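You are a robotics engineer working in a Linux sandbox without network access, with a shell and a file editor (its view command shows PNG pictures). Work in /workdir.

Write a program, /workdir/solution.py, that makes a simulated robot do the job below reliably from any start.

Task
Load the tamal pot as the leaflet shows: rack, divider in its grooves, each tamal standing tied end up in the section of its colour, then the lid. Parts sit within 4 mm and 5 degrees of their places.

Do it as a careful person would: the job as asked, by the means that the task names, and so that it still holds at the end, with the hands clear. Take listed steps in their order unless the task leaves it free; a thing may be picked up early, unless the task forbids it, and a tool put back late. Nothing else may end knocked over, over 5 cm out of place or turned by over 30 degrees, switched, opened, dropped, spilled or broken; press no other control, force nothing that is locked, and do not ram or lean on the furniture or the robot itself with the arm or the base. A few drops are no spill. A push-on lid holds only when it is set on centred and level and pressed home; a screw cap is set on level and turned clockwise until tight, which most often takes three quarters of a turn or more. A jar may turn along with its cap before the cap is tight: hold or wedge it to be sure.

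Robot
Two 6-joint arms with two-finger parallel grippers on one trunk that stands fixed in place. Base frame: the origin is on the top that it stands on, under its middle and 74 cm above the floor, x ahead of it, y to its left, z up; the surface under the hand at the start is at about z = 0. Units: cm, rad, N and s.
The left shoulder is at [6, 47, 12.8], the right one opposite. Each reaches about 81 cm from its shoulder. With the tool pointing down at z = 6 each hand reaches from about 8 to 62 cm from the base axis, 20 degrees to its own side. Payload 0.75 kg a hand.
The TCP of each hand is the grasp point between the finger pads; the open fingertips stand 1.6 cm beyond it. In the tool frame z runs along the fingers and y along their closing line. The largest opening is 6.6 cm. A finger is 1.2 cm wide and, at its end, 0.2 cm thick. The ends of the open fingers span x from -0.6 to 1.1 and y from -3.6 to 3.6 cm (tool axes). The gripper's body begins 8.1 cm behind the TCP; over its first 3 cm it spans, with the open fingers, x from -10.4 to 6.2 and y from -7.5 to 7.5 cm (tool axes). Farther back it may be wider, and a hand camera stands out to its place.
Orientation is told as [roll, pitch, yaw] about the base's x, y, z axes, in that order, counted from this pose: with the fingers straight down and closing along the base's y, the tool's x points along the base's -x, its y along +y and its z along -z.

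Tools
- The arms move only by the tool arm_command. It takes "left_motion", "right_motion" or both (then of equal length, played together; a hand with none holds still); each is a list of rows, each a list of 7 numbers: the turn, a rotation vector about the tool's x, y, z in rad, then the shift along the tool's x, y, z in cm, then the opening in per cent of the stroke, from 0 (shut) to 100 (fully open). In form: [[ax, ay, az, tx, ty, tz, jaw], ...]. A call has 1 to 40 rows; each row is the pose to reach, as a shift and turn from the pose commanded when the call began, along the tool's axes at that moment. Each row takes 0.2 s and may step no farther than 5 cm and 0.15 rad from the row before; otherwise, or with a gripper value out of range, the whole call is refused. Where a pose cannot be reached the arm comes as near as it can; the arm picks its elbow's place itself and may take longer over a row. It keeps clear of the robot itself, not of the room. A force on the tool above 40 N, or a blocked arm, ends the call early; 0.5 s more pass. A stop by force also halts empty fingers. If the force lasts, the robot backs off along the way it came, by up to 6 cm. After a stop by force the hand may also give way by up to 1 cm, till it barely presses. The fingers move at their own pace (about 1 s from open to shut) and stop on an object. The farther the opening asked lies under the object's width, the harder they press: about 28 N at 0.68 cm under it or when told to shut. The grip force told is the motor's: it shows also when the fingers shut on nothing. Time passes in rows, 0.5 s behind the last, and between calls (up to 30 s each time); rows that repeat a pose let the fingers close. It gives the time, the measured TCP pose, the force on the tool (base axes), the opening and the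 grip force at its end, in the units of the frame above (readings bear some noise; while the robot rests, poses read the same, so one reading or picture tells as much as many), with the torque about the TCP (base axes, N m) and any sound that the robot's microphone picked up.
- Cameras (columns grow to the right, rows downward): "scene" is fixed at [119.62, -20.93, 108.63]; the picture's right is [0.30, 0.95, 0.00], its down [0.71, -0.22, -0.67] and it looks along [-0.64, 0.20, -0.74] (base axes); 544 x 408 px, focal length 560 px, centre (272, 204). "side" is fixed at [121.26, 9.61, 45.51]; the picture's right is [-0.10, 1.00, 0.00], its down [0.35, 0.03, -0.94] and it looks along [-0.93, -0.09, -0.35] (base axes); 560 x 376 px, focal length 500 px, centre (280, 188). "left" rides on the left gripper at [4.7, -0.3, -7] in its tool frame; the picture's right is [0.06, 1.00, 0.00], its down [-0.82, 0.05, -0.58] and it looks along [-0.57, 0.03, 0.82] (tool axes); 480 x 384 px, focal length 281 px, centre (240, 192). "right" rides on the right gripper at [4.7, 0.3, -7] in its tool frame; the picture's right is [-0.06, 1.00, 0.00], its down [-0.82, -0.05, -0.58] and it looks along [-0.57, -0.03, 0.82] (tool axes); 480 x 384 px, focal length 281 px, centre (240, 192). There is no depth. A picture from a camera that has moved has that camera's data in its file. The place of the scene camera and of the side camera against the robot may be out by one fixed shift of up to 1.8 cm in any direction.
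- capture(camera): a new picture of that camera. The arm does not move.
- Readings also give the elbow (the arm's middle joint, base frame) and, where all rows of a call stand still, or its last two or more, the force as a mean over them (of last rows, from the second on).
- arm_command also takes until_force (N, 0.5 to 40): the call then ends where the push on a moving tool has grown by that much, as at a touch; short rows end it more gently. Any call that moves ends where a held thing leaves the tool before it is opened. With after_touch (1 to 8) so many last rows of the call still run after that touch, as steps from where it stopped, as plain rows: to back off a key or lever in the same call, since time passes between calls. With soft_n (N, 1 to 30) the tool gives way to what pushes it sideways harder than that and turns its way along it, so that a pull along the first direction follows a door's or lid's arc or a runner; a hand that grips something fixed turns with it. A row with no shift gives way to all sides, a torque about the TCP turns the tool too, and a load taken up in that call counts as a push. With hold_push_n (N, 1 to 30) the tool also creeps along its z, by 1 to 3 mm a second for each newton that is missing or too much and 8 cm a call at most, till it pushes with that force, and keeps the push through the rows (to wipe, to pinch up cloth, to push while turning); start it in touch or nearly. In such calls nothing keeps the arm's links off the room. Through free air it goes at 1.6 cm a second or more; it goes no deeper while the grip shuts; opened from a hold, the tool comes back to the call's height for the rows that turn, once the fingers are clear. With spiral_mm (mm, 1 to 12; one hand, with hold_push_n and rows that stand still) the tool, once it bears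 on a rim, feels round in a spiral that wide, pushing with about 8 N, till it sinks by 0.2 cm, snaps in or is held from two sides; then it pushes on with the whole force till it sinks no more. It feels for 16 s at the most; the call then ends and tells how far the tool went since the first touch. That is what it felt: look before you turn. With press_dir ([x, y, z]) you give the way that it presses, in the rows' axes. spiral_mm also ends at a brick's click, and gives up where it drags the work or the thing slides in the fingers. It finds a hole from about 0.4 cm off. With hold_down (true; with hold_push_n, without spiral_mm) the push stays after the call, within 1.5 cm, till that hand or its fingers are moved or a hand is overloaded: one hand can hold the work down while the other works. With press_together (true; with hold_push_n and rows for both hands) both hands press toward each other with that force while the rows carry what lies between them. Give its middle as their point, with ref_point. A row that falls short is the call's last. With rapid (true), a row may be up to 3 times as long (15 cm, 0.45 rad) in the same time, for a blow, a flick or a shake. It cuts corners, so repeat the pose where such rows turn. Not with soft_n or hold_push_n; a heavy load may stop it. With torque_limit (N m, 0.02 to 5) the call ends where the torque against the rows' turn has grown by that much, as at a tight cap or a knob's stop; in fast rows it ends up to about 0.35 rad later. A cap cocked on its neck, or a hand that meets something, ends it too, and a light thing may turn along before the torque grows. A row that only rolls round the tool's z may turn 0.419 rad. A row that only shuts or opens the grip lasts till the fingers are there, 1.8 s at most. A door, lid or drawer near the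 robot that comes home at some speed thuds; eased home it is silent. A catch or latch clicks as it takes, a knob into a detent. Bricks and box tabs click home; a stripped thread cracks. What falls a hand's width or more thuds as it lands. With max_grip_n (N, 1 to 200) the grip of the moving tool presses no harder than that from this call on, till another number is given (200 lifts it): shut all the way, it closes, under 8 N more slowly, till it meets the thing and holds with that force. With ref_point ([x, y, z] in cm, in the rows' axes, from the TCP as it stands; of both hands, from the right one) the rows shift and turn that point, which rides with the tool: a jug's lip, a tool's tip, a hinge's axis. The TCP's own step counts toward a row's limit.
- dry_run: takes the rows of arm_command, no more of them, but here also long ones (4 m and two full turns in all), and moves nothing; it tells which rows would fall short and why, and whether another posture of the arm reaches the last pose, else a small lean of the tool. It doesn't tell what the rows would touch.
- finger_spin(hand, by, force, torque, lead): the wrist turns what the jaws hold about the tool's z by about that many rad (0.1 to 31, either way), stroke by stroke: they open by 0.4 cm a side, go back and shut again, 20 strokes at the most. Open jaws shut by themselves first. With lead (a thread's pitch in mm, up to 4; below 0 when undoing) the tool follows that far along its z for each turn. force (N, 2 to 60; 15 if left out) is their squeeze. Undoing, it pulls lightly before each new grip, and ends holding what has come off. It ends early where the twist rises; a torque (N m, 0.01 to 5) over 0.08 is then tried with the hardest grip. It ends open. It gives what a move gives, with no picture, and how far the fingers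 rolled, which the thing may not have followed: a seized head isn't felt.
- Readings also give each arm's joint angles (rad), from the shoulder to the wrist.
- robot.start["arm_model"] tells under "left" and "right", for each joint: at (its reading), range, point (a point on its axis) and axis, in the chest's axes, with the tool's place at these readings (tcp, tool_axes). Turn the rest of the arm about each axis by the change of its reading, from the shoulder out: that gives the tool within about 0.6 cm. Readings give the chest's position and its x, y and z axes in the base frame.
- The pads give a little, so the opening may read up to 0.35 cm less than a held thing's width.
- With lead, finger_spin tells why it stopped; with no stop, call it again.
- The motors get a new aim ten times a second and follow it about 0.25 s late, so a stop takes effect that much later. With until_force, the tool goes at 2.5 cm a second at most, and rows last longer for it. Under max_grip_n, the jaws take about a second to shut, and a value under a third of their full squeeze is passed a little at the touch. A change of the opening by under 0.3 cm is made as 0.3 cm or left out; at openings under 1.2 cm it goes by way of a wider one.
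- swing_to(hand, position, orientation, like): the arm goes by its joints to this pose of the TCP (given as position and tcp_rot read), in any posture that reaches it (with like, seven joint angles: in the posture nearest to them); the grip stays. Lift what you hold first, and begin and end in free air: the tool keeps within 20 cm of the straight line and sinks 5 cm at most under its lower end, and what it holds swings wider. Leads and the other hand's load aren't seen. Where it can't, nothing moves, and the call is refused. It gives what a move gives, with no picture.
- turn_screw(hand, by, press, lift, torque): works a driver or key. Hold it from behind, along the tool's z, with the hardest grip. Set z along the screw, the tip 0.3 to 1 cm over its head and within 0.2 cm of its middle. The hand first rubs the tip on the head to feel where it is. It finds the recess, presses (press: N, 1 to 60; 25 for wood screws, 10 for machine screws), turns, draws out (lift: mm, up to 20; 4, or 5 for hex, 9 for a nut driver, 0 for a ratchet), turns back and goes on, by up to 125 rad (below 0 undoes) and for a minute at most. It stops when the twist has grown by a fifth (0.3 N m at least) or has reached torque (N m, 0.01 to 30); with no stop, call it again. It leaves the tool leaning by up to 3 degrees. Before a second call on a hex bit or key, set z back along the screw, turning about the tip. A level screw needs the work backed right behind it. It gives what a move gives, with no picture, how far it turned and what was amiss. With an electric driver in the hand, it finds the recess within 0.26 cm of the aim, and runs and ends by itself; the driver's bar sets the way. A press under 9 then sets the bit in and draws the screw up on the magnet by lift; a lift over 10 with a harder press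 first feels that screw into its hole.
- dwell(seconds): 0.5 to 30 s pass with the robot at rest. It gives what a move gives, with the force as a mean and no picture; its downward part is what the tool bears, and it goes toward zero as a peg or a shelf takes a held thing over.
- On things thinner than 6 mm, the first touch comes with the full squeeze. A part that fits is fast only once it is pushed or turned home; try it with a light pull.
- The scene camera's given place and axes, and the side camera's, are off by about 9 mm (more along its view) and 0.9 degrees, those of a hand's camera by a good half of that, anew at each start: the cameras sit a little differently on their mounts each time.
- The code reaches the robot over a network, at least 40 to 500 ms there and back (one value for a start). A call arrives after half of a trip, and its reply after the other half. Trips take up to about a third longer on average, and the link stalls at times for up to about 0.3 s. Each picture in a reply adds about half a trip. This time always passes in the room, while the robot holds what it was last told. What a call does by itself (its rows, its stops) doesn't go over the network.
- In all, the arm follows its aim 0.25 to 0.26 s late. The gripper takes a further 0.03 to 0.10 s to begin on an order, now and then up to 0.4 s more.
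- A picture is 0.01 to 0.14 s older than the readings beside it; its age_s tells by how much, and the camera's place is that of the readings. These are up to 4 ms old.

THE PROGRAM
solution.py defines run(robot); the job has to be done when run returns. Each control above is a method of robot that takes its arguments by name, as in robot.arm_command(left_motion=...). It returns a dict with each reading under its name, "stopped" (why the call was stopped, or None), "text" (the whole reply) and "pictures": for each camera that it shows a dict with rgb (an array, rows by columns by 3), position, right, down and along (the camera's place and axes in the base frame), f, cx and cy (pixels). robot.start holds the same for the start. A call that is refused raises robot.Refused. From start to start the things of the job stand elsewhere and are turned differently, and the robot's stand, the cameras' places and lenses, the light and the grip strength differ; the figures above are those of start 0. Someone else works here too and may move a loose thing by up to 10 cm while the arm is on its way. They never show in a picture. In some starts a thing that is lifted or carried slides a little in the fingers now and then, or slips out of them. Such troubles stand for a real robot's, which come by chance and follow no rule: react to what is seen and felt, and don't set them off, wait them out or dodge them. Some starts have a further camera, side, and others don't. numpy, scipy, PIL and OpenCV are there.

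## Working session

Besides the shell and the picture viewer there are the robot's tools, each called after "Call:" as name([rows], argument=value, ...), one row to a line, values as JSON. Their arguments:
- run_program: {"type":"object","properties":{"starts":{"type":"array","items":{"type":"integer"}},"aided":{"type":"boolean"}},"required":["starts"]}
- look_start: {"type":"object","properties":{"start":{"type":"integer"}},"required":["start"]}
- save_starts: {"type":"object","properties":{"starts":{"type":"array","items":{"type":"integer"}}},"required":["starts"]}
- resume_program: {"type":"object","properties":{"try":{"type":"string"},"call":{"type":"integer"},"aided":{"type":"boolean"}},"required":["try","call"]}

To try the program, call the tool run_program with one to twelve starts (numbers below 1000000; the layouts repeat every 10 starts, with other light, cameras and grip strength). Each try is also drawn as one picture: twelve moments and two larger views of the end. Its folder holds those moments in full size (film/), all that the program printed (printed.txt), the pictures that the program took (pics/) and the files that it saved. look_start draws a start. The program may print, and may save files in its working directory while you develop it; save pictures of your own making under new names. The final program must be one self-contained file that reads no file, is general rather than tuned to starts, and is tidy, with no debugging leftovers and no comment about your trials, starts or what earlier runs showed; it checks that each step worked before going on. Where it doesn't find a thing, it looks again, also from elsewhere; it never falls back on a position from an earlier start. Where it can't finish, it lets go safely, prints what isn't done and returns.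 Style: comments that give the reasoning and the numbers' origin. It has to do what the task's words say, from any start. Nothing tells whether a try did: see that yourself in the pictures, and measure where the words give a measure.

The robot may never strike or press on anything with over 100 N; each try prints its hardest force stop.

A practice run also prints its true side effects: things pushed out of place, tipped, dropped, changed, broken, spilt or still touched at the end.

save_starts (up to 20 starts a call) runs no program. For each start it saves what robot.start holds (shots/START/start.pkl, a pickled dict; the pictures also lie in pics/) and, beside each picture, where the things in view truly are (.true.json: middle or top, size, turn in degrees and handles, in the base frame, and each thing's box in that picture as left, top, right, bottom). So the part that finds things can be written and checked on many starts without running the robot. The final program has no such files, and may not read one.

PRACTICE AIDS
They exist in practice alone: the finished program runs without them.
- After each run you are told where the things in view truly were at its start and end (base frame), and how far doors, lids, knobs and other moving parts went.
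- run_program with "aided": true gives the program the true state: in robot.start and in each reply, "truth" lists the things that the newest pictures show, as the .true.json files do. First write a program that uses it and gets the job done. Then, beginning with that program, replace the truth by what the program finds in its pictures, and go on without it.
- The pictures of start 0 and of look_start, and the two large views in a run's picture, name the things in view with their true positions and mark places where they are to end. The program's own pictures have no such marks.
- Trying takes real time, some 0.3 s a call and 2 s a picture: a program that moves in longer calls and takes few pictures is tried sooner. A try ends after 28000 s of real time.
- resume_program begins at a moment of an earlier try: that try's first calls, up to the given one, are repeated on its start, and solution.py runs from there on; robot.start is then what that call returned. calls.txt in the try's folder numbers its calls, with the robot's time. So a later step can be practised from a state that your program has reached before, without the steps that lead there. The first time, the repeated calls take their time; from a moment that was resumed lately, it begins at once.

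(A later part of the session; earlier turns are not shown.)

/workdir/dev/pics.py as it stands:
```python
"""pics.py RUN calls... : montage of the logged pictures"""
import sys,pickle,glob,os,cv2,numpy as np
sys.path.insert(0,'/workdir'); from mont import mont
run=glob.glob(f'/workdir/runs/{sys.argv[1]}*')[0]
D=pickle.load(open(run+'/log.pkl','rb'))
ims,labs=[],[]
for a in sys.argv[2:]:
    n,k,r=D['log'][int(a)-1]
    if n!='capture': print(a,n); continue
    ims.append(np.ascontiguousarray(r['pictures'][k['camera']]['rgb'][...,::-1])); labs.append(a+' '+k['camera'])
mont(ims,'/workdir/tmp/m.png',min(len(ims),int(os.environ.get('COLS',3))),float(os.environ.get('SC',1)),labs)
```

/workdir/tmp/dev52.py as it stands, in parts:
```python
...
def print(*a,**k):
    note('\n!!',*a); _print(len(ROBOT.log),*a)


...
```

View /workdir/runs/056_start86/film.png

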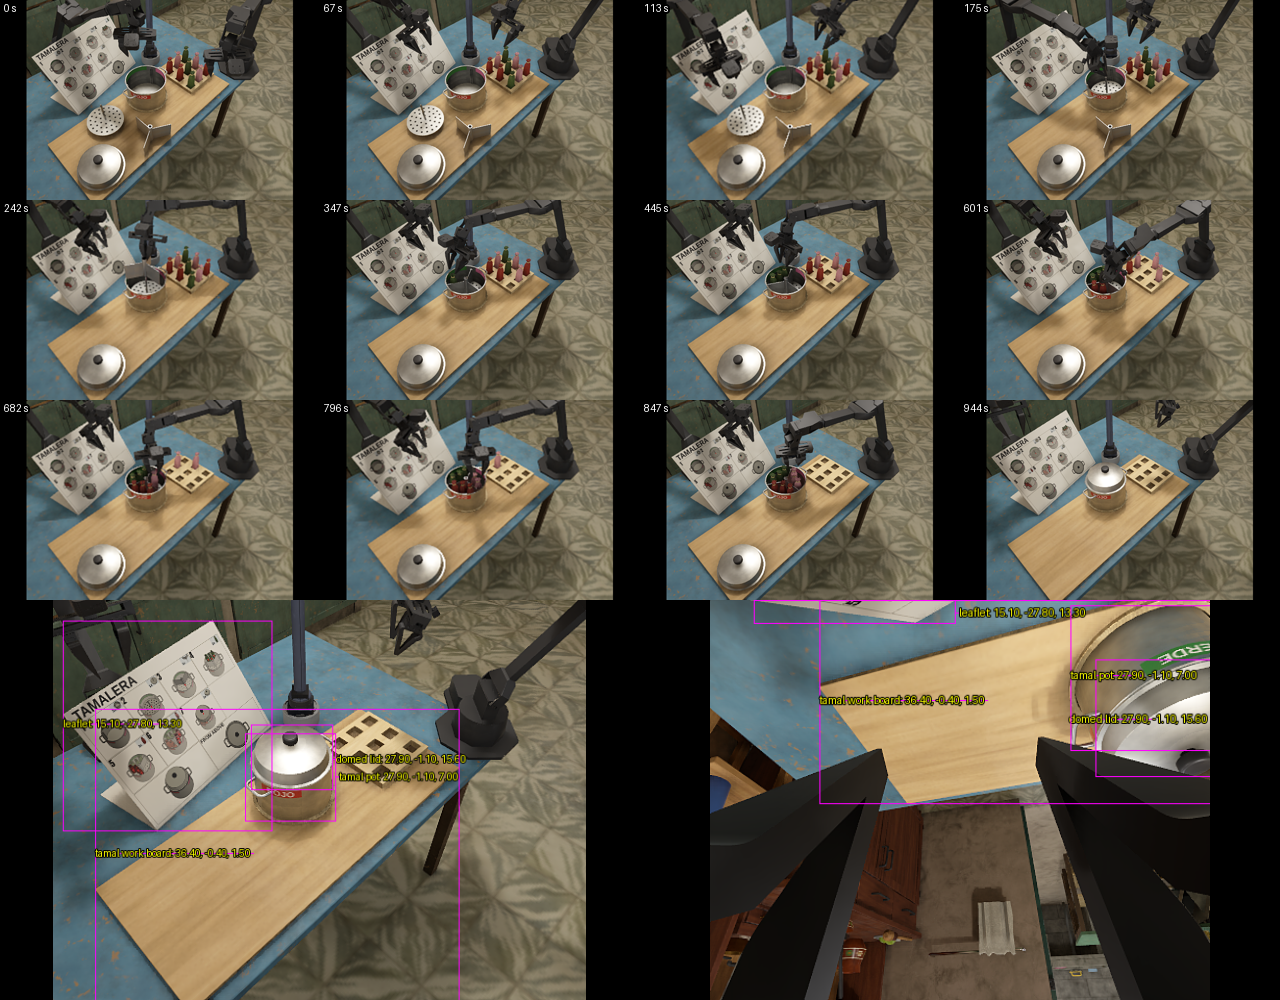

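Call:
run_program(starts=[90,91,92,93,94,95,96,97], aided=false)

```text
start 90: the program ran to its end; ended at 1064 s after 503 calls; force stops 0; side effects: none; picture: runs/057_start90/film.png
truly, at the start (base frame, cm): steaming rack middle [42.8, -18.0, 7.5], turned 135.0 degrees; pot divider middle [50.2, 3.2, 5.8], turned -165.0 degrees; green tamal middle [13.4, 19.1, 6.4], turned 135.0 degrees; green tamal middle [22.6, 19.8, 6.4], turned 135.0 degrees; green tamal middle [4.2, 18.4, 6.4], turned 135.0 degrees; red tamal middle [14.1, 28.3, 6.4], turned 135.0 degrees; red tamal middle [12.7, 9.9, 6.4], turned 135.0 degrees; red tamal middle [17.7, 14.8, 6.4], turned 135.0 degrees; pink tamal middle [18.4, 24.0, 6.4], turned 135.0 degrees; pink tamal middle [9.2, 23.3, 6.4], turned 135.0 degrees; pink tamal middle [8.5, 14.1, 6.4], turned 135.0 degrees; domed lid middle [62.8, -16.8, 5.0], turned 135.0 degrees; tamal pot middle [27.9, -1.1, 7.0], turned 135.0 degrees; tamal work board middle [36.4, -0.4, 1.5], turned 135.0 degrees; leaflet middle [19.0, -25.7, 13.3], turned 140.0 degrees
truly, at the end (base frame, cm): steaming rack middle [28.0, -1.2, 7.9], turned 135.0 degrees; pot divider middle [29.4, 0.3, 8.8], turned 135.0 degrees; green tamal middle [22.2, -2.2, 9.4], turned -136.0 degrees; green tamal middle [26.9, -6.8, 9.4], turned -136.0 degrees; green tamal middle [25.1, -4.0, 9.4], turned 45.0 degrees; red tamal middle [31.4, -2.3, 9.4], turned 165.0 degrees; red tamal middle [33.0, 0.9, 9.4], turned 164.0 degrees; red tamal middle [31.3, -5.7, 9.4], turned 165.0 degrees; pink tamal middle [26.9, 2.5, 9.4], turned -76.0 degrees; pink tamal middle [29.9, 3.9, 9.4], turned -76.0 degrees; pink tamal middle [23.2, 2.4, 9.4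], turned 104.0 degrees; domed lid middle [27.9, -1.2, 15.6], turned 136.0 degrees; leaflet middle [19.0, -25.7, 13.3], turned 140.0 degrees; tamal pot middle [27.9, -1.1, 7.0], turned 135.0 degrees; tamal work board middle [36.4, -0.4, 1.5], turned 135.0 degrees
Beginning anew: the divider is no longer where it was.
Beginning anew: the divider isn't seen in the fingers.
Beginning anew: the divider isn't seen in the fingers.
Beginning anew: the divider isn't seen in the fingers.
Beginning anew: the divider isn't seen in the fingers.
Beginning anew: the divider isn't seen in the fingers.
The pot is loaded and closed.

start 91: the program ran to its end; ended at 744 s after 355 calls; force stops 0; side effects: none; picture: runs/057_start91/film.png
truly, at the start (base frame, cm): steaming rack middle [42.8, -18.0, 7.5], turned 135.0 degrees; pot divider middle [50.2, 3.2, 5.8], turned -165.0 degrees; green tamal middle [13.4, 19.1, 6.4], turned 135.0 degrees; green tamal middle [22.6, 19.8, 6.4], turned 135.0 degrees; green tamal middle [4.2, 18.4, 6.4], turned 135.0 degrees; red tamal middle [14.1, 28.3, 6.4], turned 135.0 degrees; red tamal middle [12.7, 9.9, 6.4], turned 135.0 degrees; red tamal middle [17.7, 14.8, 6.4], turned 135.0 degrees; pink tamal middle [18.4, 24.0, 6.4], turned 135.0 degrees; pink tamal middle [9.2, 23.3, 6.4], turned 135.0 degrees; pink tamal middle [8.5, 14.1, 6.4], turned 135.0 degrees; domed lid middle [62.8, -16.8, 5.0], turned 135.0 degrees; tamal pot middle [27.9, -1.1, 7.0], turned 135.0 degrees; tamal work board middle [36.4, -0.4, 1.5], turned 135.0 degrees; leaflet middle [20.8, -30.8, 13.3], turned 131.0 degrees
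truly, at the end (base frame, cm): steaming rack middle [27.9, -1.3, 7.9], turned 135.0 degrees; pot divider middle [25.8, -0.8, 8.8], turned -105.0 degrees; green tamal middle [22.2, -2.2, 9.4], turned 44.0 degrees; green tamal middle [26.9, -6.8, 9.4], turned -136.0 degrees; green tamal middle [25.0, -4.0, 9.4], turned 44.0 degrees; red tamal middle [31.5, -2.3, 9.4], turned 164.0 degrees; red tamal middle [33.2, 1.0, 9.4], turned 164.0 degrees; red tamal middle [31.4, -5.8, 9.4], turned 164.0 degrees; pink tamal middle [29.8, 3.8, 9.4], turned -77.0 degrees; pink tamal middle [26.9, 2.4, 9.4], turned -78.0 degrees; pink tamal middle [23.2, 2.2, 9.4], turned 103.0 degrees; domed lid middle [28.0, -1.2, 15.6], turned 135.0 degrees; leaflet middle [20.8, -30.8, 13.3], turned 131.0 degrees; tamal pot middle [27.9, -1.2, 7.0], turned 135.0 degrees; tamal work board middle [36.4, -0.4, 1.5], turned 135.0 degrees
The pot is loaded and closed.

start 92: the program ran to its end; ended at 847 s after 391 calls; force stops 0; side effects: none; picture: runs/057_start92/film.png
truly, at the start (base frame, cm): steaming rack middle [42.8, -18.0, 7.5], turned 135.0 degrees; pot divider middle [50.2, 3.2, 5.8], turned -165.0 degrees; green tamal middle [13.4, 19.1, 6.4], turned 135.0 degrees; green tamal middle [22.6, 19.8, 6.4], turned 135.0 degrees; green tamal middle [4.2, 18.4, 6.4], turned 135.0 degrees; red tamal middle [14.1, 28.3, 6.4], turned 135.0 degrees; red tamal middle [12.7, 9.9, 6.4], turned 135.0 degrees; red tamal middle [17.7, 14.8, 6.4], turned 135.0 degrees; pink tamal middle [18.4, 24.0, 6.4], turned 135.0 degrees; pink tamal middle [9.2, 23.3, 6.4], turned 135.0 degrees; pink tamal middle [8.5, 14.1, 6.4], turned 135.0 degrees; domed lid middle [62.8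, -16.8, 5.0], turned 135.0 degrees; tamal pot middle [28.0, -1.1, 7.0], turned 135.0 degrees; tamal work board middle [36.4, -0.4, 1.5], turned 135.0 degrees; leaflet middle [22.0, -28.2, 14.4], turned 119.0 degrees
truly, at the end (base frame, cm): steaming rack middle [28.1, -1.1, 7.9], turned 135.0 degrees; pot divider middle [26.1, -0.7, 8.8], turned -105.0 degrees; green tamal middle [22.5, -2.2, 9.4], turned 45.0 degrees; green tamal middle [27.3, -6.7, 9.4], turned -142.0 degrees; green tamal middle [25.3, -4.1, 9.4], turned 46.0 degrees; red tamal middle [31.8, -2.0, 9.4], turned 166.0 degrees; red tamal middle [33.5, 1.1, 9.4], turned 165.0 degrees; red tamal middle [31.9, -5.6, 9.4], turned 166.0 degrees; pink tamal middle [30.0, 4.2, 9.4], turned -75.0 degrees; pink tamal middle [27.0, 3.0, 9.4], turned -74.0 degrees; pink tamal middle [23.5, 2.3, 9.4], turned 106.0 degrees; domed lid middle [28.0, -1.0, 15.6], turned 136.0 degrees; leaflet middle [20.7, -28.3, 14.2], turned 119.0 degrees; tamal pot middle [28.0, -1.1, 7.0], turned 135.0 degrees; tamal work board middle [36.4, -0.4, 1.5], turned 135.0 degrees
Beginning anew: the left arm was stopped in row 8 (left hand): the held thing left the tool.
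The pot is loaded and closed.

start 93: the program ran to its end; ended at 860 s after 394 calls; force stops 0; side effects: none; picture: runs/057_start93/film.png
truly, at the start (base frame, cm): steaming rack middle [42.8, -18.0, 7.5], turned 135.0 degrees; pot divider middle [50.2, 3.2, 5.8], turned -165.0 degrees; green tamal middle [13.4, 19.1, 6.4], turned 135.0 degrees; green tamal middle [22.6, 19.8, 6.4], turned 135.0 degrees; green tamal middle [4.2, 18.4, 6.4], turned 135.0 degrees; red tamal middle [14.1, 28.3, 6.4], turned 135.0 degrees; red tamal middle [12.7, 9.9, 6.4], turned 135.0 degrees; red tamal middle [17.7, 14.8, 6.4], turned 135.0 degrees; pink tamal middle [18.4, 24.0, 6.4], turned 135.0 degrees; pink tamal middle [9.2, 23.3, 6.4], turned 135.0 degrees; pink tamal middle [8.5, 14.1, 6.4], turned 135.0 degrees; domed lid middle [62.8, -16.8, 5.0], turned 135.0 degrees; tamal pot middle [27.9, -1.1, 7.0], turned 135.0 degrees; tamal work board middle [36.4, -0.4, 1.5], turned 135.0 degrees; leaflet middle [21.3, -26.9, 13.9], turned 122.0 degrees
truly, at the end (base frame, cm): steaming rack middle [27.9, -1.1, 7.9], turned 135.0 degrees; pot divider middle [25.9, -0.5, 8.8], turned -105.0 degrees; green tamal middle [22.4, -2.1, 9.4], turned 44.0 degrees; green tamal middle [27.0, -6.6, 9.4], turned -139.0 degrees; green tamal middle [25.1, -3.8, 9.4], turned 45.0 degrees; red tamal middle [31.7, -2.1, 9.4], turned 164.0 degrees; red tamal middle [33.4, 1.0, 9.4], turned 165.0 degrees; red tamal middle [31.6, -5.5, 9.4], turned 157.0 degrees; pink tamal middle [30.1, 4.2, 9.4], turned -76.0 degrees; pink tamal middle [26.9, 2.8, 9.4], turned -76.0 degrees; pink tamal middle [23.5, 2.5, 9.4], turned 104.0 degrees; domed lid middle [27.8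, -1.1, 15.6], turned 140.0 degrees; leaflet middle [20.7, -26.9, 13.9], turned 122.0 degrees; tamal pot middle [27.9, -1.2, 7.0], turned 135.0 degrees; tamal work board middle [36.4, -0.4, 1.5], turned 135.0 degrees
Beginning anew: the left arm was stopped in row 10 (left hand): the held thing left the tool.
The pot is loaded and closed.

start 94: the program ran to its end; ended at 714 s after 357 calls; force stops 0; side effects: none; picture: runs/057_start94/film.png
truly, at the start (base frame, cm): steaming rack middle [42.8, -18.0, 7.5], turned 135.0 degrees; pot divider middle [50.2, 3.2, 5.8], turned -165.0 degrees; green tamal middle [13.4, 19.1, 6.4], turned 135.0 degrees; green tamal middle [22.6, 19.8, 6.4], turned 135.0 degrees; green tamal middle [4.2, 18.4, 6.4], turned 135.0 degrees; red tamal middle [14.1, 28.3, 6.4], turned 135.0 degrees; red tamal middle [12.7, 9.9, 6.4], turned 135.0 degrees; red tamal middle [17.7, 14.8, 6.4], turned 135.0 degrees; pink tamal middle [18.4, 24.0, 6.4], turned 135.0 degrees; pink tamal middle [9.2, 23.3, 6.4], turned 135.0 degrees; pink tamal middle [8.5, 14.1, 6.4], turned 135.0 degrees; domed lid middle [62.8, -16.8, 5.0], turned 135.0 degrees; tamal pot middle [27.9, -1.1, 7.0], turned 135.0 degrees; tamal work board middle [36.4, -0.4, 1.5], turned 135.0 degrees; leaflet middle [24.4, -30.6, 13.3], turned 132.0 degrees
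truly, at the end (base frame, cm): steaming rack middle [27.9, -1.2, 7.9], turned 135.0 degrees; pot divider middle [25.8, -0.6, 8.8], turned -105.0 degrees; green tamal middle [22.1, -2.2, 9.4], turned -136.0 degrees; green tamal middle [27.0, -6.8, 9.4], turned -135.0 degrees; green tamal middle [25.0, -4.0, 9.4], turned 45.0 degrees; red tamal middle [31.5, -2.3, 9.4], turned 164.0 degrees; red tamal middle [33.2, 1.1, 9.4], turned 164.0 degrees; red tamal middle [31.2, -5.8, 9.4], turned 165.0 degrees; pink tamal middle [26.7, 2.5, 9.4], turned -76.0 degrees; pink tamal middle [30.0, 4.0, 9.4], turned -77.0 degrees; pink tamal middle [23.2, 2.5, 9.4], turned 105.0 degrees; domed lid middle [27.9, -1.2, 15.6], turned 135.0 degrees; leaflet middle [24.4, -30.6, 13.3], turned 132.0 degrees; tamal pot middle [27.9, -1.2, 7.0], turned 135.0 degrees; tamal work board middle [36.4, -0.4, 1.5], turned 135.0 degrees
The pot is loaded and closed.

start 95: the program ran to its end; ended at 731 s after 372 calls; force stops 0; side effects: none; picture: runs/057_start95/film.png
truly, at the start (base frame, cm): steaming rack middle [42.8, -18.0, 7.5], turned 135.0 degrees; pot divider middle [50.2, 3.2, 5.8], turned -165.0 degrees; green tamal middle [13.4, 19.1, 6.4], turned 135.0 degrees; green tamal middle [22.6, 19.8, 6.4], turned 135.0 degrees; green tamal middle [4.2, 18.4, 6.4], turned 135.0 degrees; red tamal middle [14.1, 28.3, 6.4], turned 135.0 degrees; red tamal middle [12.7, 9.9, 6.4], turned 135.0 degrees; red tamal middle [17.7, 14.8, 6.4], turned 135.0 degrees; pink tamal middle [18.4, 24.0, 6.4], turned 135.0 degrees; pink tamal middle [9.2, 23.3, 6.4], turned 135.0 degrees; pink tamal middle [8.5, 14.1, 6.4], turned 135.0 degrees; domed lid middle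 [62.8, -16.8, 5.0], turned 135.0 degrees; tamal pot middle [27.9, -1.1, 7.0], turned 135.0 degrees; tamal work board middle [36.4, -0.4, 1.5], turned 135.0 degrees; leaflet middle [21.4, -27.7, 13.3], turned 140.0 degrees
truly, at the end (base frame, cm): steaming rack middle [27.9, -1.0, 7.9], turned 135.0 degrees; pot divider middle [25.9, -0.4, 8.8], turned -105.0 degrees; green tamal middle [22.2, -1.9, 9.4], turned 45.0 degrees; green tamal middle [26.9, -6.5, 9.4], turned -135.0 degrees; green tamal middle [25.1, -3.9, 9.4], turned 44.0 degrees; red tamal middle [31.8, -2.2, 9.4], turned 165.0 degrees; red tamal middle [33.4, 1.1, 9.4], turned 164.0 degrees; red tamal middle [31.5, -5.3, 9.4], turned 165.0 degrees; pink tamal middle [29.8, 4.4, 9.4], turned -76.0 degrees; pink tamal middle [26.9, 2.6, 9.4], turned -76.0 degrees; pink tamal middle [23.4, 2.4, 9.4], turned 106.0 degrees; domed lid middle [27.9, -1.0, 15.6], turned 135.0 degrees; leaflet middle [21.4, -27.7, 13.3], turned 140.0 degrees; tamal pot middle [27.9, -1.1, 7.0], turned 135.0 degrees; tamal work board middle [36.4, -0.4, 1.5], turned 135.0 degrees
The pot is loaded and closed.

start 96: the program ran to its end; ended at 748 s after 357 calls; force stops 0; side effects: none; picture: runs/057_start96/film.png
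truly, at the start (base frame, cm): steaming rack middle [42.8, -18.0, 7.5], turned 135.0 degrees; pot divider middle [50.2, 3.2, 5.8], turned -165.0 degrees; green tamal middle [13.4, 19.1, 6.4], turned 135.0 degrees; green tamal middle [22.6, 19.8, 6.4], turned 135.0 degrees; green tamal middle [4.2, 18.4, 6.4], turned 135.0 degrees; red tamal middle [14.1, 28.3, 6.4], turned 135.0 degrees; red tamal middle [12.7, 9.9, 6.4], turned 135.0 degrees; red tamal middle [17.7, 14.8, 6.4], turned 135.0 degrees; pink tamal middle [18.4, 24.0, 6.4], turned 135.0 degrees; pink tamal middle [9.2, 23.3, 6.4], turned 135.0 degrees; pink tamal middle [8.5, 14.1, 6.4], turned 135.0 degrees; domed lid middle [62.8, -16.8, 5.0], turned 135.0 degrees; tamal pot middle [27.9, -1.1, 7.0], turned 135.0 degrees; tamal work board middle [36.4, -0.4, 1.5], turned 135.0 degrees; leaflet middle [15.1, -27.8, 13.3], turned 146.0 degrees
truly, at the end (base frame, cm): steaming rack middle [27.8, -1.1, 7.9], turned 135.0 degrees; pot divider middle [25.8, -0.5, 8.8], turned -105.0 degrees; green tamal middle [22.3, -1.9, 9.4], turned 44.0 degrees; green tamal middle [26.9, -6.7, 9.4], turned -135.0 degrees; green tamal middle [25.0, -3.8, 9.4], turned 45.0 degrees; red tamal middle [31.6, -2.0, 9.4], turned 164.0 degrees; red tamal middle [33.2, 1.1, 9.4], turned 164.0 degrees; red tamal middle [31.4, -5.5, 9.4], turned 165.0 degrees; pink tamal middle [26.9, 2.4, 9.4], turned -76.0 degrees; pink tamal middle [30.0, 4.4, 9.4], turned -77.0 degrees; pink tamal middle [23.4, 2.5, 9.4], turned 104.0 degrees; domed lid middle [27.9, -1.1, 15.6], turned 136.0 degrees; leaflet middle [15.1, -27.8, 13.3], turned 146.0 degrees; tamal pot middle [27.9, -1.1, 7.0], turned 135.0 degrees; tamal work board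 middle [36.4, -0.4, 1.5], turned 135.0 degrees
The pot is loaded and closed.

start 97: the program ran to its end; ended at 809 s after 381 calls; force stops 0; side effects: none; picture: runs/057_start97/film.png
truly, at the start (base frame, cm): steaming rack middle [42.8, -18.0, 7.5], turned 135.0 degrees; pot divider middle [50.2, 3.2, 5.8], turned -165.0 degrees; green tamal middle [13.4, 19.1, 6.4], turned 135.0 degrees; green tamal middle [22.6, 19.8, 6.4], turned 135.0 degrees; green tamal middle [4.2, 18.4, 6.4], turned 135.0 degrees; red tamal middle [14.1, 28.3, 6.4], turned 135.0 degrees; red tamal middle [12.7, 9.9, 6.4], turned 135.0 degrees; red tamal middle [17.7, 14.8, 6.4], turned 135.0 degrees; pink tamal middle [18.4, 24.0, 6.4], turned 135.0 degrees; pink tamal middle [9.2, 23.3, 6.4], turned 135.0 degrees; pink tamal middle [8.5, 14.1, 6.4], turned 135.0 degrees; domed lid middle [62.8, -16.8, 5.0], turned 135.0 degrees; leaflet middle [17.0, -26.7, 13.3], turned 130.0 degrees; tamal pot middle [27.9, -1.1, 7.0], turned 135.0 degrees; tamal work board middle [36.4, -0.4, 1.5], turned 135.0 degrees
truly, at the end (base frame, cm): steaming rack middle [27.9, -1.1, 7.9], turned 135.0 degrees; pot divider middle [25.8, -0.5, 8.8], turned -105.0 degrees; green tamal middle [22.0, -2.3, 9.4], turned -135.0 degrees; green tamal middle [26.9, -7.1, 9.4], turned -135.0 degrees; green tamal middle [24.9, -4.2, 9.4], turned 48.0 degrees; red tamal middle [31.5, -2.4, 9.4], turned 166.0 degrees; red tamal middle [33.2, 0.6, 9.4], turned 165.0 degrees; red tamal middle [31.4, -5.9, 9.4], turned 166.0 degrees; pink tamal middle [30.0, 4.0, 9.4], turned -77.0 degrees; pink tamal middle [26.8, 2.7, 9.4], turned -76.0 degrees; pink tamal middle [23.3, 2.3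, 9.4], turned 105.0 degrees; domed lid middle [27.9, -1.1, 15.6], turned 133.0 degrees; leaflet middle [17.0, -26.7, 13.3], turned 130.0 degrees; tamal pot middle [27.9, -1.1, 7.0], turned 135.0 degrees; tamal work board middle [36.4, -0.4, 1.5], turned 135.0 degrees
The pot is loaded and closed.
```

```bash
cd /workdir && ls runs/057_start90 && ls runs/057_start90/pics | wc -l && sed -n 1,175p runs/057_start90/calls.txt | cut -c1-110 | awk 'NR>=50'
```

```text
calls.txt
film
film.png
pics
printed.txt
solution.py
432
50 198.7 s capture
51 202.2 s arm_command
52 202.3 s capture
53 207.4 s arm_command
54 207.6 s capture
55 215.1 s arm_command
56 215.2 s capture
57 223.2 s arm_command
58 229.8 s arm_command
59 229.9 s capture
60 235.6 s arm_command
61 235.7 s capture
62 236.8 s capture
63 242.1 s arm_command
64 242.2 s capture
65 247.6 s arm_command
66 247.7 s capture
67 250.8 s arm_command
68 250.8 s capture
69 253.5 s arm_command
70 253.6 s capture
71 255.5 s arm_command
72 257.3 s arm_command
73 257.5 s capture
74 265.1 s arm_command
75 265.2 s capture
76 265.4 s capture
77 270.6 s arm_command
78 270.8 s capture
79 270.9 s capture
80 275.8 s arm_command
81 275.9 s capture
82 276.1 s capture
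83 278.5 s arm_command
84 279.9 s arm_command
85 281.4 s arm_command
86 283.2 s arm_command
87 284.6 s arm_command
88 286.0 s arm_command
89 287.4 s arm_command
90 288.9 s arm_command
91 289.0 s capture
92 289.2 s capture
93 291.8 s arm_command
94 294.5 s arm_command
95 294.6 s capture
96 294.8 s capture
97 295.3 s capture
98 299.4 s arm_command
99 299.5 s capture
100 303.9 s arm_command
101 304.0 s capture
102 306.5 s arm_command
103 306.6 s capture
104 308.4 s arm_command
105 308.5 s capture
106 311.3 s arm_command
107 311.4 s capture
108 315.5 s arm_command
109 315.6 s capture
110 327.2 s arm_command
111 327.4 s capture
112 331.3 s arm_command
113 331.4 s capture
114 334.1 s arm_command
115 334.2 s capture
116 336.1 s arm_command
117 338.2 s arm_command
118 338.3 s capture
119 339.0 s capture
120 339.7 s capture
121 341.3 s arm_command
122 344.1 s arm_command
123 344.2 s capture
124 346.3 s arm_command
125 349.0 s arm_command
126 351.9 s arm_command
127 352.0 s capture
128 355.2 s arm_command
129 355.3 s capture
130 367.0 s arm_command
131 367.1 s capture
132 369.9 s arm_command
133 370.1 s capture
134 373.0 s arm_command
135 373.1 s capture
136 374.8 s arm_command
137 376.2 s arm_command
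138 377.6 s arm_command
139 379.0 s arm_command
140 380.5 s arm_command
141 382.1 s arm_command
142 384.0 s arm_command
143 384.1 s capture
144 384.9 s capture
145 385.6 s capture
146 387.3 s arm_command
147 389.9 s arm_command
148 390.0 s capture
149 392.1 s arm_command
150 394.8 s arm_command
151 397.4 s arm_command
152 397.5 s capture
153 400.2 s arm_command
154 400.3 s capture
155 402.9 s arm_command
156 403.0 s capture
157 405.5 s arm_command
158 405.6 s capture
159 408.4 s arm_command
160 408.6 s capture
161 410.4 s arm_command
162 412.3 s arm_command
163 412.5 s capture
164 413.1 s capture
165 413.9 s capture
166 415.5 s arm_command
167 418.1 s arm_command
168 418.2 s capture
169 420.2 s arm_command
170 422.8 s arm_command
171 425.5 s arm_command
172 425.7 s capture
173 428.7 s arm_command
174 428.8 s capture
175 431.6 s arm_command
```

View /workdir/runs/057_start90/film.png

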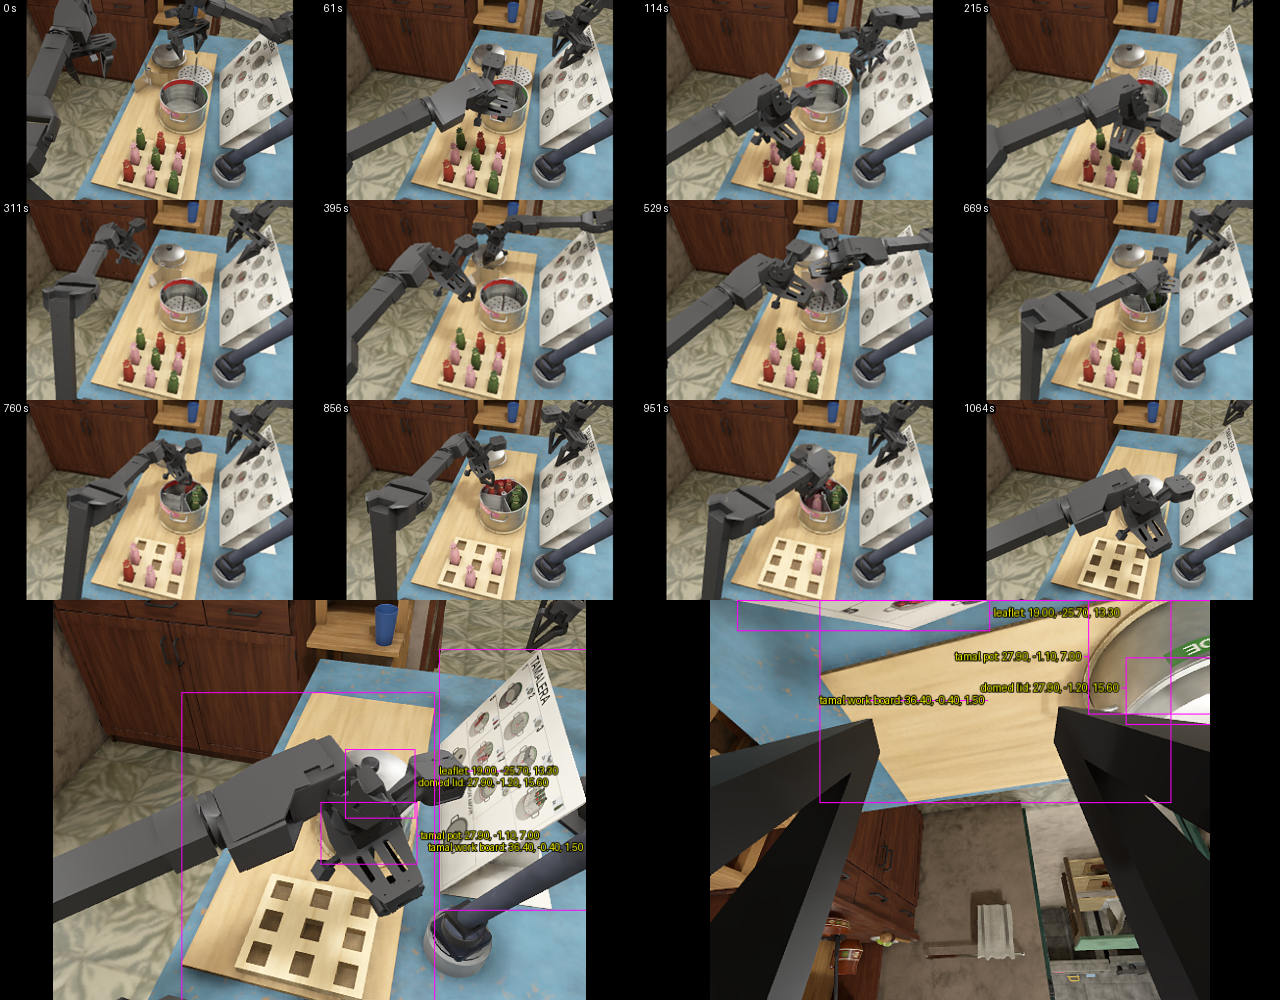

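```bash
cd /workdir && cat tmp/pics.py && ls runs/057_start90/pics | sed -n 1,12p && ls runs/057_start90/pics | grep -E "^(11[0-9]|12[0-9]|14[0-9]|16[0-9])_.*png" | tr '\n' ' '; sed -n 175,250p runs/057_start90/calls.txt | tr '\n' ';'
```

```text
import sys,pickle,glob,numpy as np,cv2,os
sys.path.insert(0,'/workdir'); from mont import mont
run=sorted(glob.glob(f'/workdir/runs/{sys.argv[1]}*'))[0]
D=pickle.load(open(run+'/log.pkl','rb')); ims=[];labs=[]
for n in map(int,sys.argv[2:]):
    name,k,r=D['log'][n-1]
    ims.append(np.ascontiguousarray(r['pictures'][k['camera']]['rgb'][...,::-1])); labs.append(str(n))
mont(ims,'/workdir/tmp/m.png',int(os.environ.get('COLS',3)),float(os.environ.get('SC',1.3)),labs)
000_left.json
000_left.png
000_right.json
000_right.png
000_scene.json
000_scene.png
000_side.json
000_side.png
006_right.json
006_right.png
008_right.json
008_right.png
115_left.png 116_right.png 119_left.png 120_right.png 122_scene.png 124_left.png 126_right.png 128_left.png 140_right.png 142_right.png 145_right.png 146_right.png 147_left.png 161_right.png 164_right.png 175 431.6 s arm_command;176 431.7 s capture;177 434.4 s arm_command;178 434.5 s capture;179 437.4 s arm_command;180 437.5 s capture;181 439.4 s arm_command;182 441.4 s arm_command;183 441.5 s capture;184 442.4 s capture;185 443.2 s capture;186 444.9 s arm_command;187 446.3 s arm_command;188 449.0 s arm_command;189 449.1 s capture;190 451.1 s arm_command;191 453.7 s arm_command;192 456.4 s arm_command;193 456.5 s capture;194 459.6 s arm_command;195 459.7 s capture;196 474.4 s arm_command;197 474.6 s capture;198 477.1 s arm_command;199 477.2 s capture;200 480.2 s arm_command;201 480.3 s capture;202 482.0 s arm_command;203 483.4 s arm_command;204 485.1 s arm_command;205 487.1 s arm_command;206 487.3 s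 capture;207 488.3 s capture;208 489.2 s capture;209 490.9 s arm_command;210 493.4 s arm_command;211 493.5 s capture;212 495.7 s arm_command;213 498.3 s arm_command;214 500.9 s arm_command;215 501.1 s capture;216 503.9 s arm_command;217 504.1 s capture;218 506.6 s arm_command;219 506.8 s capture;220 509.2 s arm_command;221 509.3 s capture;222 512.3 s arm_command;223 512.5 s capture;224 514.2 s arm_command;225 515.6 s arm_command;226 517.2 s arm_command;227 519.1 s arm_command;228 519.2 s capture;229 528.6 s arm_command;230 528.7 s capture;231 528.8 s capture;232 532.0 s arm_command;233 533.4 s arm_command;234 540.5 s arm_command;235 540.6 s capture;236 540.8 s capture;237 543.7 s arm_command;238 545.3 s arm_command;239 545.4 s capture;240 545.6 s capture;241 548.4 s arm_command;242 550.1 s arm_command;243 550.2 s capture;244 550.3 s capture;245 559.5 s arm_command;246 559.6 s capture;247 559.8 s capture;248 564.6 s arm_command;249 564.7 s capture;250 564.9 s capture;
```

```bash
cd /workdir && cat src/p7_scout.py
```

```text
# ---------------------------------------------------------------- looking

class Scout:
    """Keeps the belief true to the room, and moves the empty hands to look where it has to."""
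    WORK_AREA = (np.array([35.0, 0.0, 0.0]), 45.0)      # middle and radius of all that either arm reaches
    VIEWS = ((0, 0), (0, 50), (-25, 0), (0, -50))       # lean and heading; at a lean of -25 the camera looks straight down

    def __init__(self, robot):
        self.robot, self.belief, self.things = robot, Belief(), []
        self.arms = [Arm(robot, self.belief, side) for side in ("left", "right")]
        self.sight, self.planner = Sight(self.belief, self.things, self.arms), Planner(self.things, self.arms)
        self.cameras = {name: Camera(self.belief, camera_reading(data), spread_of(1.5, 0.8, 0.8))
                        for name, data in robot.start["pictures"].items() if name in ("scene", "side")}
        self.pot, self.leaflet = Pot("pot"), Leaflet("leaflet")
        self.rack, self.divider, self.lid = Rack("rack"), Divider("divider"), Lid("lid")
        self.large = (self.pot, self.rack, self.divider, self.lid, self.leaflet)
        self.tamales = [Tamal(colour) for colour in COLOURS for _ in range(3)]
        self.tuned = set()      # arms whose camera's seat and joints' errors are known
        self.sure = set()       # things that a hand's camera has found, and that have been left alone since

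    def other(self, arm):
        return self.arms[arm is self.arms[0]]

    def nearest_arm(self, place):
        return min(self.arms, key=lambda arm: norm(place - arm.chain.shoulder))

    def in_pot(self, part):
        return self.pot.pose.inverse() @ part.pose

    def over_pot(self, place):
        return self.pot in self.things and norm((place - self.pot.pose.t)[:2]) < Pot.BEAD + 0.5

    def put(self, thing, pose, spread, parent=None):
        """Believe that a thing has this pose in the room; from now on it moves with the parent."""
        local = parent.pose.inverse() @ pose if parent else pose
        if thing.frame is None:
            thing.frame = Frame(self.belief, local, spread, parent)
        thing.frame.seat(local, spread, parent)
        if thing not in self.things:
            self.things.append(thing)

    def lose(self, thing):
        """No longer count on a thing's pose, which is kept only as a place to begin the search."""
        self.put(thing, thing.pose, spread_of(1, 1, 1))
        self.things.remove(thing)
        self.sure.discard(thing)

    # ------------------------------------------------------------ in one picture

    def doubt(self, picture, thing):
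        """How far (cm) and by what turn (degrees) a thing may lie from where the picture should show it."""
        pose, twists = thing.frame.locate()
        twists = twists - picture.camera.locate()[1]
        shifts = twists[3:] + np.cross(twists[:3].T, pose(6 * UP)).T
        P = self.belief.P
        return np.sqrt(np.linalg.eigvalsh(shifts @ P @ shifts.T)[-1]), np.degrees(np.sqrt(twists[2] @ P @ twists[2]))

    def accept(self, picture, thing, pose):
        """Fit a thing near a pose. Gives the share of its outline that matches, or 0 if the belief rejects it."""
        before = self.belief.x.copy(), self.belief.P.copy()
        share, surprise = self.sight.fit(picture, thing, pose)
        note(thing.name, 'sh%.2f su%.1f' % (share, surprise), '' if share > thing.SHARE and surprise < 7 else 'REJ')  #D
        if share > thing.SHARE and surprise < 7:
            if thing is self.pot:
                self.sight.sample_wood(picture, thing)
            return share
        self.belief.x, self.belief.P = before
        return 0

    def see(self, picture, thing):
        """Refine a thing's pose, as accept does. Gives 0 if the picture doesn't show it where it is believed to be."""
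        shift, swing = self.doubt(picture, thing)
        # A hand that isn't calibrated yet sees things askew and at another height.
        rough = shift > 1.2
        reach, swing = 0.2 + 3 * shift, min(8, 3 * swing, thing.SYMMETRY)
        matches = [self.sight.search(picture, thing, thing.pose.shifted(rise * UP), reach, swing)
                   for rise in ((-3, -1.5, 0, 1.5, 3) if rough else (0,))]
        if rough:
            matches = [self.sight.climb([picture], thing, pose, 2) for _, pose in matches]
        score, pose = max(matches, key=lambda match: match[0])
        note('|see d%.2f sc%.2f' % (shift, score), '' if score > thing.SCORE else thing.name + ' NO')  #D
        return score > thing.SCORE and self.accept(picture, thing, pose)

    def discover(self, picture, thing, centre, reach, least=0.0):
        """Look for a standing thing anywhere within reach of a place; the match has to score that much at least."""
        yaw = thing.pose.yaw if thing.frame else 0.0
        for score, pose in self.sight.scan(picture, thing, centre, reach, yaw):
            note('|disc', thing.name, 'sc%.2f' % score, pose.t[:2])  #D
            # From afar, chance matches reach 0.5 and true ones 0.6 or more.
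            if score < max(least, thing.CHANCE if picture.fingers else 0.55):
                break
            before = thing.frame and (thing.pose, thing.frame.parent, thing in self.things)
            self.put(thing, pose, spread_of([4, 4, 0.03], 0.1, 10 if thing.SYMMETRY else 0.1))
            if self.accept(picture, thing, pose):
                return True
            if before:
                self.put(thing, before[0], spread_of([0.5, 0.5, 0.1], 0.5, 2), before[1])
            if not (before and before[2]):
                self.things.remove(thing)
        return False

    def match_load(self, arm, pictures, pose, coarse=1):
        """The best match of the load if it has slid from that pose, and swung about the closing line: (score, pose)."""
        part, tool, step = arm.load, arm.pose, 0.1 * coarse
        closing, steps = tool.R[:, 1], np.arange(-14, 15)
        shifts = grid(np.arange(-1.2, 1.21, step), np.arange(-2.4, 0.81, step)) @ [np.cross(closing, UP), UP]
        poses = [pose.swung(closing * angle, tool(part.PAD)) for angle in np.radians(steps * coarse ** 2)]
        return self.sight.best(pictures, part, poses, shifts, coarse, 0.06 * (norm(shifts) + 0.15 * np.abs(steps)[:, None]))

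    def see_load(self, arm, pictures):
        """Find how the load lies in the fingers."""
        part, tool = arm.load, arm.pose
        score, pose = self.match_load(arm, pictures, part.pose)
        if part.origin.tilt > 20:
            # Taken up lying, it may have swung right round to hang by its weight.
            match = self.match_load(arm, pictures, self.match_load(arm, pictures, part.pose, 3)[1])
            note('|swing sc%.2f tilt %.0f' % (match[0], match[1].tilt))  #D
            if match[0] > max(score + 0.1, part.SCORE):
                score, pose = match
                self.put(part, pose, spread_of(0.2, 2, 2), arm.hand)
        change = tool.inverse() @ pose @ part.frame.local.inverse()
        moved = norm(change(part.PAD) - part.PAD) + 0.15 * change.tilt
        note('|load sc%.2f ang%.0f' % (score, change.tilt), change(part.PAD) - part.PAD)  #D
        if score < part.SCORE:
            return False
        slide, swing = 0.06 + moved / 2, 0.6 + 3 * moved
        part.frame.loosen(np.r_[slide, 0.02, slide, np.radians([part.WOBBLE, swing, part.WOBBLE])])
        guess, seen = tool.inverse() @ pose, False
        for picture in pictures:
            seen = self.accept(picture, part, part.pose if seen else arm.pose @ guess) or seen
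        return seen

    def calibrate(self, arm, pictures):
        """Find the camera's seat from where it shows the fingers, as accept does."""
        # They stay in place while the background changes, so they stand out in the brightest of several pictures.
        brightest = np.max([picture.data["rgb"] for picture in pictures], axis=0)
        picture = Picture(dict(pictures[0].data, rgb=brightest), arm.hand.camera, arm.fingers)
        across, along = np.arange(-1.4, 1.41, 0.1), np.arange(-3, 3.01, 0.15)       # four spreads each way
        shifts = grid(across, across, along) @ picture.camera.pose.R.T
        scores = self.sight.scores(picture, arm.fingers, arm.pose, shifts, 2)
        return self.accept(picture, arm.fingers, arm.pose.shifted(shifts[scores.argmax()]))

    # ------------------------------------------------------------ from several places

    def travel(self, arm, goal):
        arm.drive(self.planner.way(arm, goal, 12.0 if arm.load else 20.0))

    def make_way(self, arm, place):
        if norm((arm.pose.t - place)[:2]) < 20:
            self.travel(arm, self.planner.parking(arm, place))

    def fixed_picture(self, name):
        return Picture(self.robot.capture(camera=name)["pictures"][name], self.cameras[name])

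    def look_from(self, arm, pose):
        arm.opening = arm.STROKE
        self.travel(arm, pose)
        return arm.look()

    def view(self, arm, target, distance=26.0, lean=0, aside=0, keep_off=None):
        """Bring a hand's camera to bear on a point, and take a picture."""
        return self.look_from(arm, self.planner.viewpoint(arm, target, distance, lean, aside, keep_off))

    def views(self, place, turned=0):
        """Pictures of a place from four sides, as far as they can be had; the farther arm helps out.

        Those from nearly one spot would all bear the same false match.
        """
        near, eyes = self.nearest_arm(place), []
        target = self.pot.pose(9 * UP) if self.over_pot(place) else place * [1, 1, 0] + (BOARD + 4) * UP
        for arm, (lean, aside) in itertools.product((near, self.other(near)), self.VIEWS):
            with contextlib.suppress(Failed):
                if (lean, aside) == self.VIEWS[0]:
                    self.make_way(self.other(arm), place)
            with contextlib.suppress(Failed):
                pose = self.planner.viewpoint(arm, target, 26, lean, aside + turned)
                eye = pose(arm.hand.mount.t)
                if all(norm(eye - other) > 6 for other in eyes):
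                    yield self.look_from(arm, pose)
                    eyes.append(eye)
            if len(eyes) == 4:
                return

    def leads(self, thing, matches):
        """Places to look for a thing: where it has been, where its like has shown, then all over."""
        if thing.frame:
            yield thing.middle(thing.pose)
        if thing.origin:
            yield from (thing.origin.t, self.pot.pose.t)
        if matches:
            yield thing.middle(matches[0].pose)
        for name in self.cameras:
            for _, pose in self.sight.scan(self.fixed_picture(name), thing, *self.WORK_AREA)[:2]:
                yield pose.t
        yield from grid((8, 30, 52), (-22, 0, 22), [BOARD])

    def adopt(self, part, match):
        """Believe in the match of a part that may have fallen."""
        _, pose, pictures = match
        if isinstance(part, Tamal) and pose.tilt < 8:
            # It can't rest at so small a tilt. Of its turn, only a quarter turn shows.
            upright = [Pose(turn_z((part.origin or part.pose).yaw + by), pose(6 * UP) - 6 * UP) for by in (0, 90)]
            pose = max(upright, key=lambda pose: self.sight.climb(pictures, part, pose, 1)[0])
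        self.put(part, pose, spread_of(0.25, 2, 5), self.pot.frame if self.over_pot(part.middle(pose)) else None)
        self.sure.add(part)

    def find(self, thing):
        """Make sure of a thing's pose with a hand's camera."""
        may_have_fallen = isinstance(thing, Part) and thing.frame
        # One picture doesn't tell whether a tamal stands in the tray, on it or beside the board.
        needs_hunt = may_have_fallen and isinstance(thing, Tamal)
        if needs_hunt:
            self.lose(thing)
        matches = []
        for count, place in enumerate(self.leads(thing, matches)):
            stills = []
            for picture in self.views(place, thing.aside):
                share = thing in self.things and self.see(picture, thing)
                # A fair match may lie at a wrong turn: the rack's outer holes repeat every 20 degrees.
                if not needs_hunt and (share > 0.8 or self.discover(picture, thing, place, 15) or share):
                    self.sure.add(thing)
                    return
                # Things that are known nearby tell just where the camera was.
                for near in sorted(self.sure, key=lambda near: norm(near.pose.t - place))[:3]:
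                    self.see(picture, near)
                stills.append(picture.still())
            if may_have_fallen and len(stills) > 1:
                match = self.sight.hunt(stills, thing, place, 16)
                note('|hunt', thing.name, 'sc%.2f' % match.score, match.pose.t, 'axis', match.pose.R[:, 2])  #D
                if match.score > thing.SCORE + 0.05:
                    matches.append(match)
                    matches.sort(key=lambda match: -match.score)
            # Chance matches reach 0.45, so a lesser one has to remain the best after the likely places.
            if matches and matches[0].score > (0.5 if count < 3 else 0.4):
                break
        if not matches:
            raise Missing(f"the {thing.name} is nowhere to be seen")
        self.adopt(thing, matches[0])

    def glance(self):
        """Keep track from afar of the large things outside the pot, since someone may move them."""
        picture = self.fixed_picture("scene")
        for thing in self.large:
            if thing not in self.things and not thing.origin:
                self.discover(picture, thing, *self.WORK_AREA)
            elif thing in self.things and not thing.frame.parent:
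                score = self.sight.search(picture, thing, thing.pose, 1.0)[0]
                note('|glance', thing.name, '%.2f' % score)  #D
                if score < 0.5 and self.discover(picture, thing, thing.pose.t, 12, score + 0.15):
                    self.sure.discard(thing)

    # ------------------------------------------------------------ getting to know the place

    def begin(self):
        """Find the large things roughly, from afar."""
        pictures = [Picture(self.robot.start["pictures"][name], camera) for name, camera in self.cameras.items()]
        for thing in self.large:
            any(self.discover(picture, thing, *self.WORK_AREA) for picture in pictures)
        for arm in self.arms:
            arm.fix_aim()

    def tune(self, arm):
        """Calibrate an arm on its fingers, and on the pot from three sides.

        A false match in one picture shows as a poor one in the others.
        """
        for least, turned in ((0.72, 0), (0.65, 20), (0.55, -20)):
            shots = [(self.view(arm, self.pot.pose.t + 9 * UP, distance, lean, aside + turned), arm.hand.q)
                     for distance, lean, aside in ((24, 0, 0), (30, 20, 35), (32, 30, -10))]
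            before = self.belief.x.copy(), self.belief.P.copy()
            # A match on the edge of one of the fingers' facets falls short of 0.8.
            shares = [self.calibrate(arm, [picture for picture, _ in shots]) - 0.08]
            for picture, q in shots:
                arm.hand.take_posture(q)
                shares.append(self.see(picture, self.pot))
            if min(shares) > least:
                self.tuned.add(arm)
                return
            note('|RETUNE')  #D
            self.belief.x, self.belief.P = before
        self.lose(self.pot)
        raise Failed(f"the {arm.side} hand's camera doesn't show the pot and its fingers as it should")

    def survey(self):
        """Calibrate each arm, and count the tamales."""
        if self.pot not in self.things:
            self.find(self.pot)
        for arm in sorted(set(self.arms) - self.tuned, key=lambda arm: norm(self.pot.pose.t - arm.pose.t)):
            self.tune(arm)
        self.sure.add(self.pot)
        self.square_tamales(self.count_tamales())

    def count_tamales(self):
        """Find each tamal and see it again from another side, which a false match doesn't bear. Gives the last picture."""
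        proven = set()
        for count, aside in enumerate((-25, 25, 0, -50, 50) * 2):
            missing = [tamal for tamal in self.tamales if tamal not in self.things]
            if missing == self.tamales or missing and count > 2:
                self.find(max(missing, key=lambda tamal: tamal.colour == "red"))    # red is the surest from afar
            known = [tamal for tamal in self.tamales if tamal in self.things]
            centre = np.mean([tamal.pose.t for tamal in known], axis=0)
            picture = self.view(self.nearest_arm(centre), centre + 5 * UP, aside=aside)
            proven.update(tamal for tamal in known if self.see(picture, tamal))
            if proven.issuperset(self.tamales):
                return picture
            for tamal in set(known) - proven:
                self.lose(tamal)
            for tamal in self.tamales:
                if tamal not in proven:
                    self.discover(picture, tamal, centre, 15)
        raise Failed("not all tamales can be made out")

    def square_tamales(self, picture):
        """Take the tamales' turn from the tray's rows; their nearly round outlines only tell the wider side."""
        steps = np.array([a.pose.t - b.pose.t for a, b in itertools.combinations(self.tamales, 2)])
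        steps = steps[norm(steps) < 1.25 * np.sort(norm(steps))[5]]
        row = np.degrees(np.angle(np.sum((steps[:, 0] + 1j * steps[:, 1]) ** 4))) / 4
        yaw = max((row, row + 90), key=lambda yaw: sum(
            self.sight.search(picture, tamal, Pose(turn_z(yaw), tamal.pose.t), 0.2)[0] for tamal in self.tamales))
        note('|yaw', yaw)  #D
        for tamal in self.tamales:
            tamal.frame.reorient(turn_z(yaw), spread_of(0, 0.3, 1.5))
            tamal.frame.loosen(spread_of([0.25, 0.25, 0], 0, 0))
            # The tray is part of the board; its pockets lie 6.5 cm apart.
            self.planner.fixtures.append((*tamal.pose.t[:2], BOARD + Tamal.POCKET, 4.7))
        self.sure.update(self.tamales)
```

```bash
cd /workdir && cat mont.py; python3 - <<'E'
import glob,os,json
calls=[l.split() for l in open('runs/057_start90/calls.txt') if l[0].isdigit()]
caps=[int(c[0]) for c in calls if c[3]=='capture']
pics=sorted(os.path.basename(p) for p in glob.glob('runs/057_start90/pics/*.png') if not os.path.basename(p).startswith('000'))
print(len(caps),len(pics))
pics.sort(key=lambda p:int(p.split('_')[0]))
for c,p in zip(caps,pics):
    if 95<=c<=232: print(c,p,end='; ')
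E
head -3 runs/057_start90/calls.txt
```

```text
import sys,cv2,numpy as np
def mont(files,out,cols=3,scale=1.0,labels=None):
    ims=[cv2.imread(f) if isinstance(f,str) else f for f in files]
    ims=[cv2.resize(i,None,fx=scale,fy=scale,interpolation=cv2.INTER_CUBIC if scale>1 else cv2.INTER_AREA) for i in ims]
    h=max(i.shape[0] for i in ims); w=max(i.shape[1] for i in ims)
    rows=(len(ims)+cols-1)//cols
    M=np.zeros((rows*h,cols*w,3),np.uint8)
    for k,i in enumerate(ims):
        r,c=divmod(k,cols); M[r*h:r*h+i.shape[0],c*w:c*w+i.shape[1]]=i
        lab=labels[k] if labels else (files[k].replace('/pics','')[-28:] if isinstance(files[k],str) else str(k))
        cv2.putText(M,lab,(c*w+3,r*h+14),cv2.FONT_HERSHEY_SIMPLEX,0.45,(0,255,255),1)
    cv2.imwrite(out,M)
if __name__=='__main__':
    mont(sys.argv[4:],sys.argv[1],int(sys.argv[2]),float(sys.argv[3]))
212 212
95 119_left.png; 96 120_right.png; 97 122_scene.png; 99 124_left.png; 101 126_right.png; 103 128_left.png; 105 130_left.png; 107 133_scene.png; 109 135_left.png; 111 137_left.png; 113 140_right.png; 115 142_right.png; 118 145_right.png; 119 146_right.png; 120 147_left.png; 123 150_right.png; 127 155_scene.png; 129 157_right.png; 131 159_left.png; 133 161_right.png; 135 164_right.png; 143 172_right.png; 144 173_right.png; 145 174_left.png; 148 177_right.png; 152 182_scene.png; 154 184_right.png; 156 186_left.png; 158 188_right.png; 160 190_right.png; 163 193_right.png; 164 194_right.png; 165 195_left.png; 168 198_right.png; 172 203_scene.png; 174 205_right.png; 176 207_left.png; 178 209_right.png; 180 211_right.png; 183 214_right.png; 184 215_right.png; 185 216_left.png; 189 221_right.png; 193 225_scene.png; 195 227_right.png; 197 229_left.png; 199 231_right.png; 201 233_right.png; 206 239_right.png; 207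 240_right.png; 208 241_left.png; 211 244_right.png; 215 248_scene.png; 217 250_right.png; 219 252_left.png; 221 254_right.png; 223 256_right.png; 228 261_right.png; 230 264_left.png; 231 265_right.png; 1 21.4 s swing_to
2 22.4 s swing_to
3 26.9 s arm_command
```

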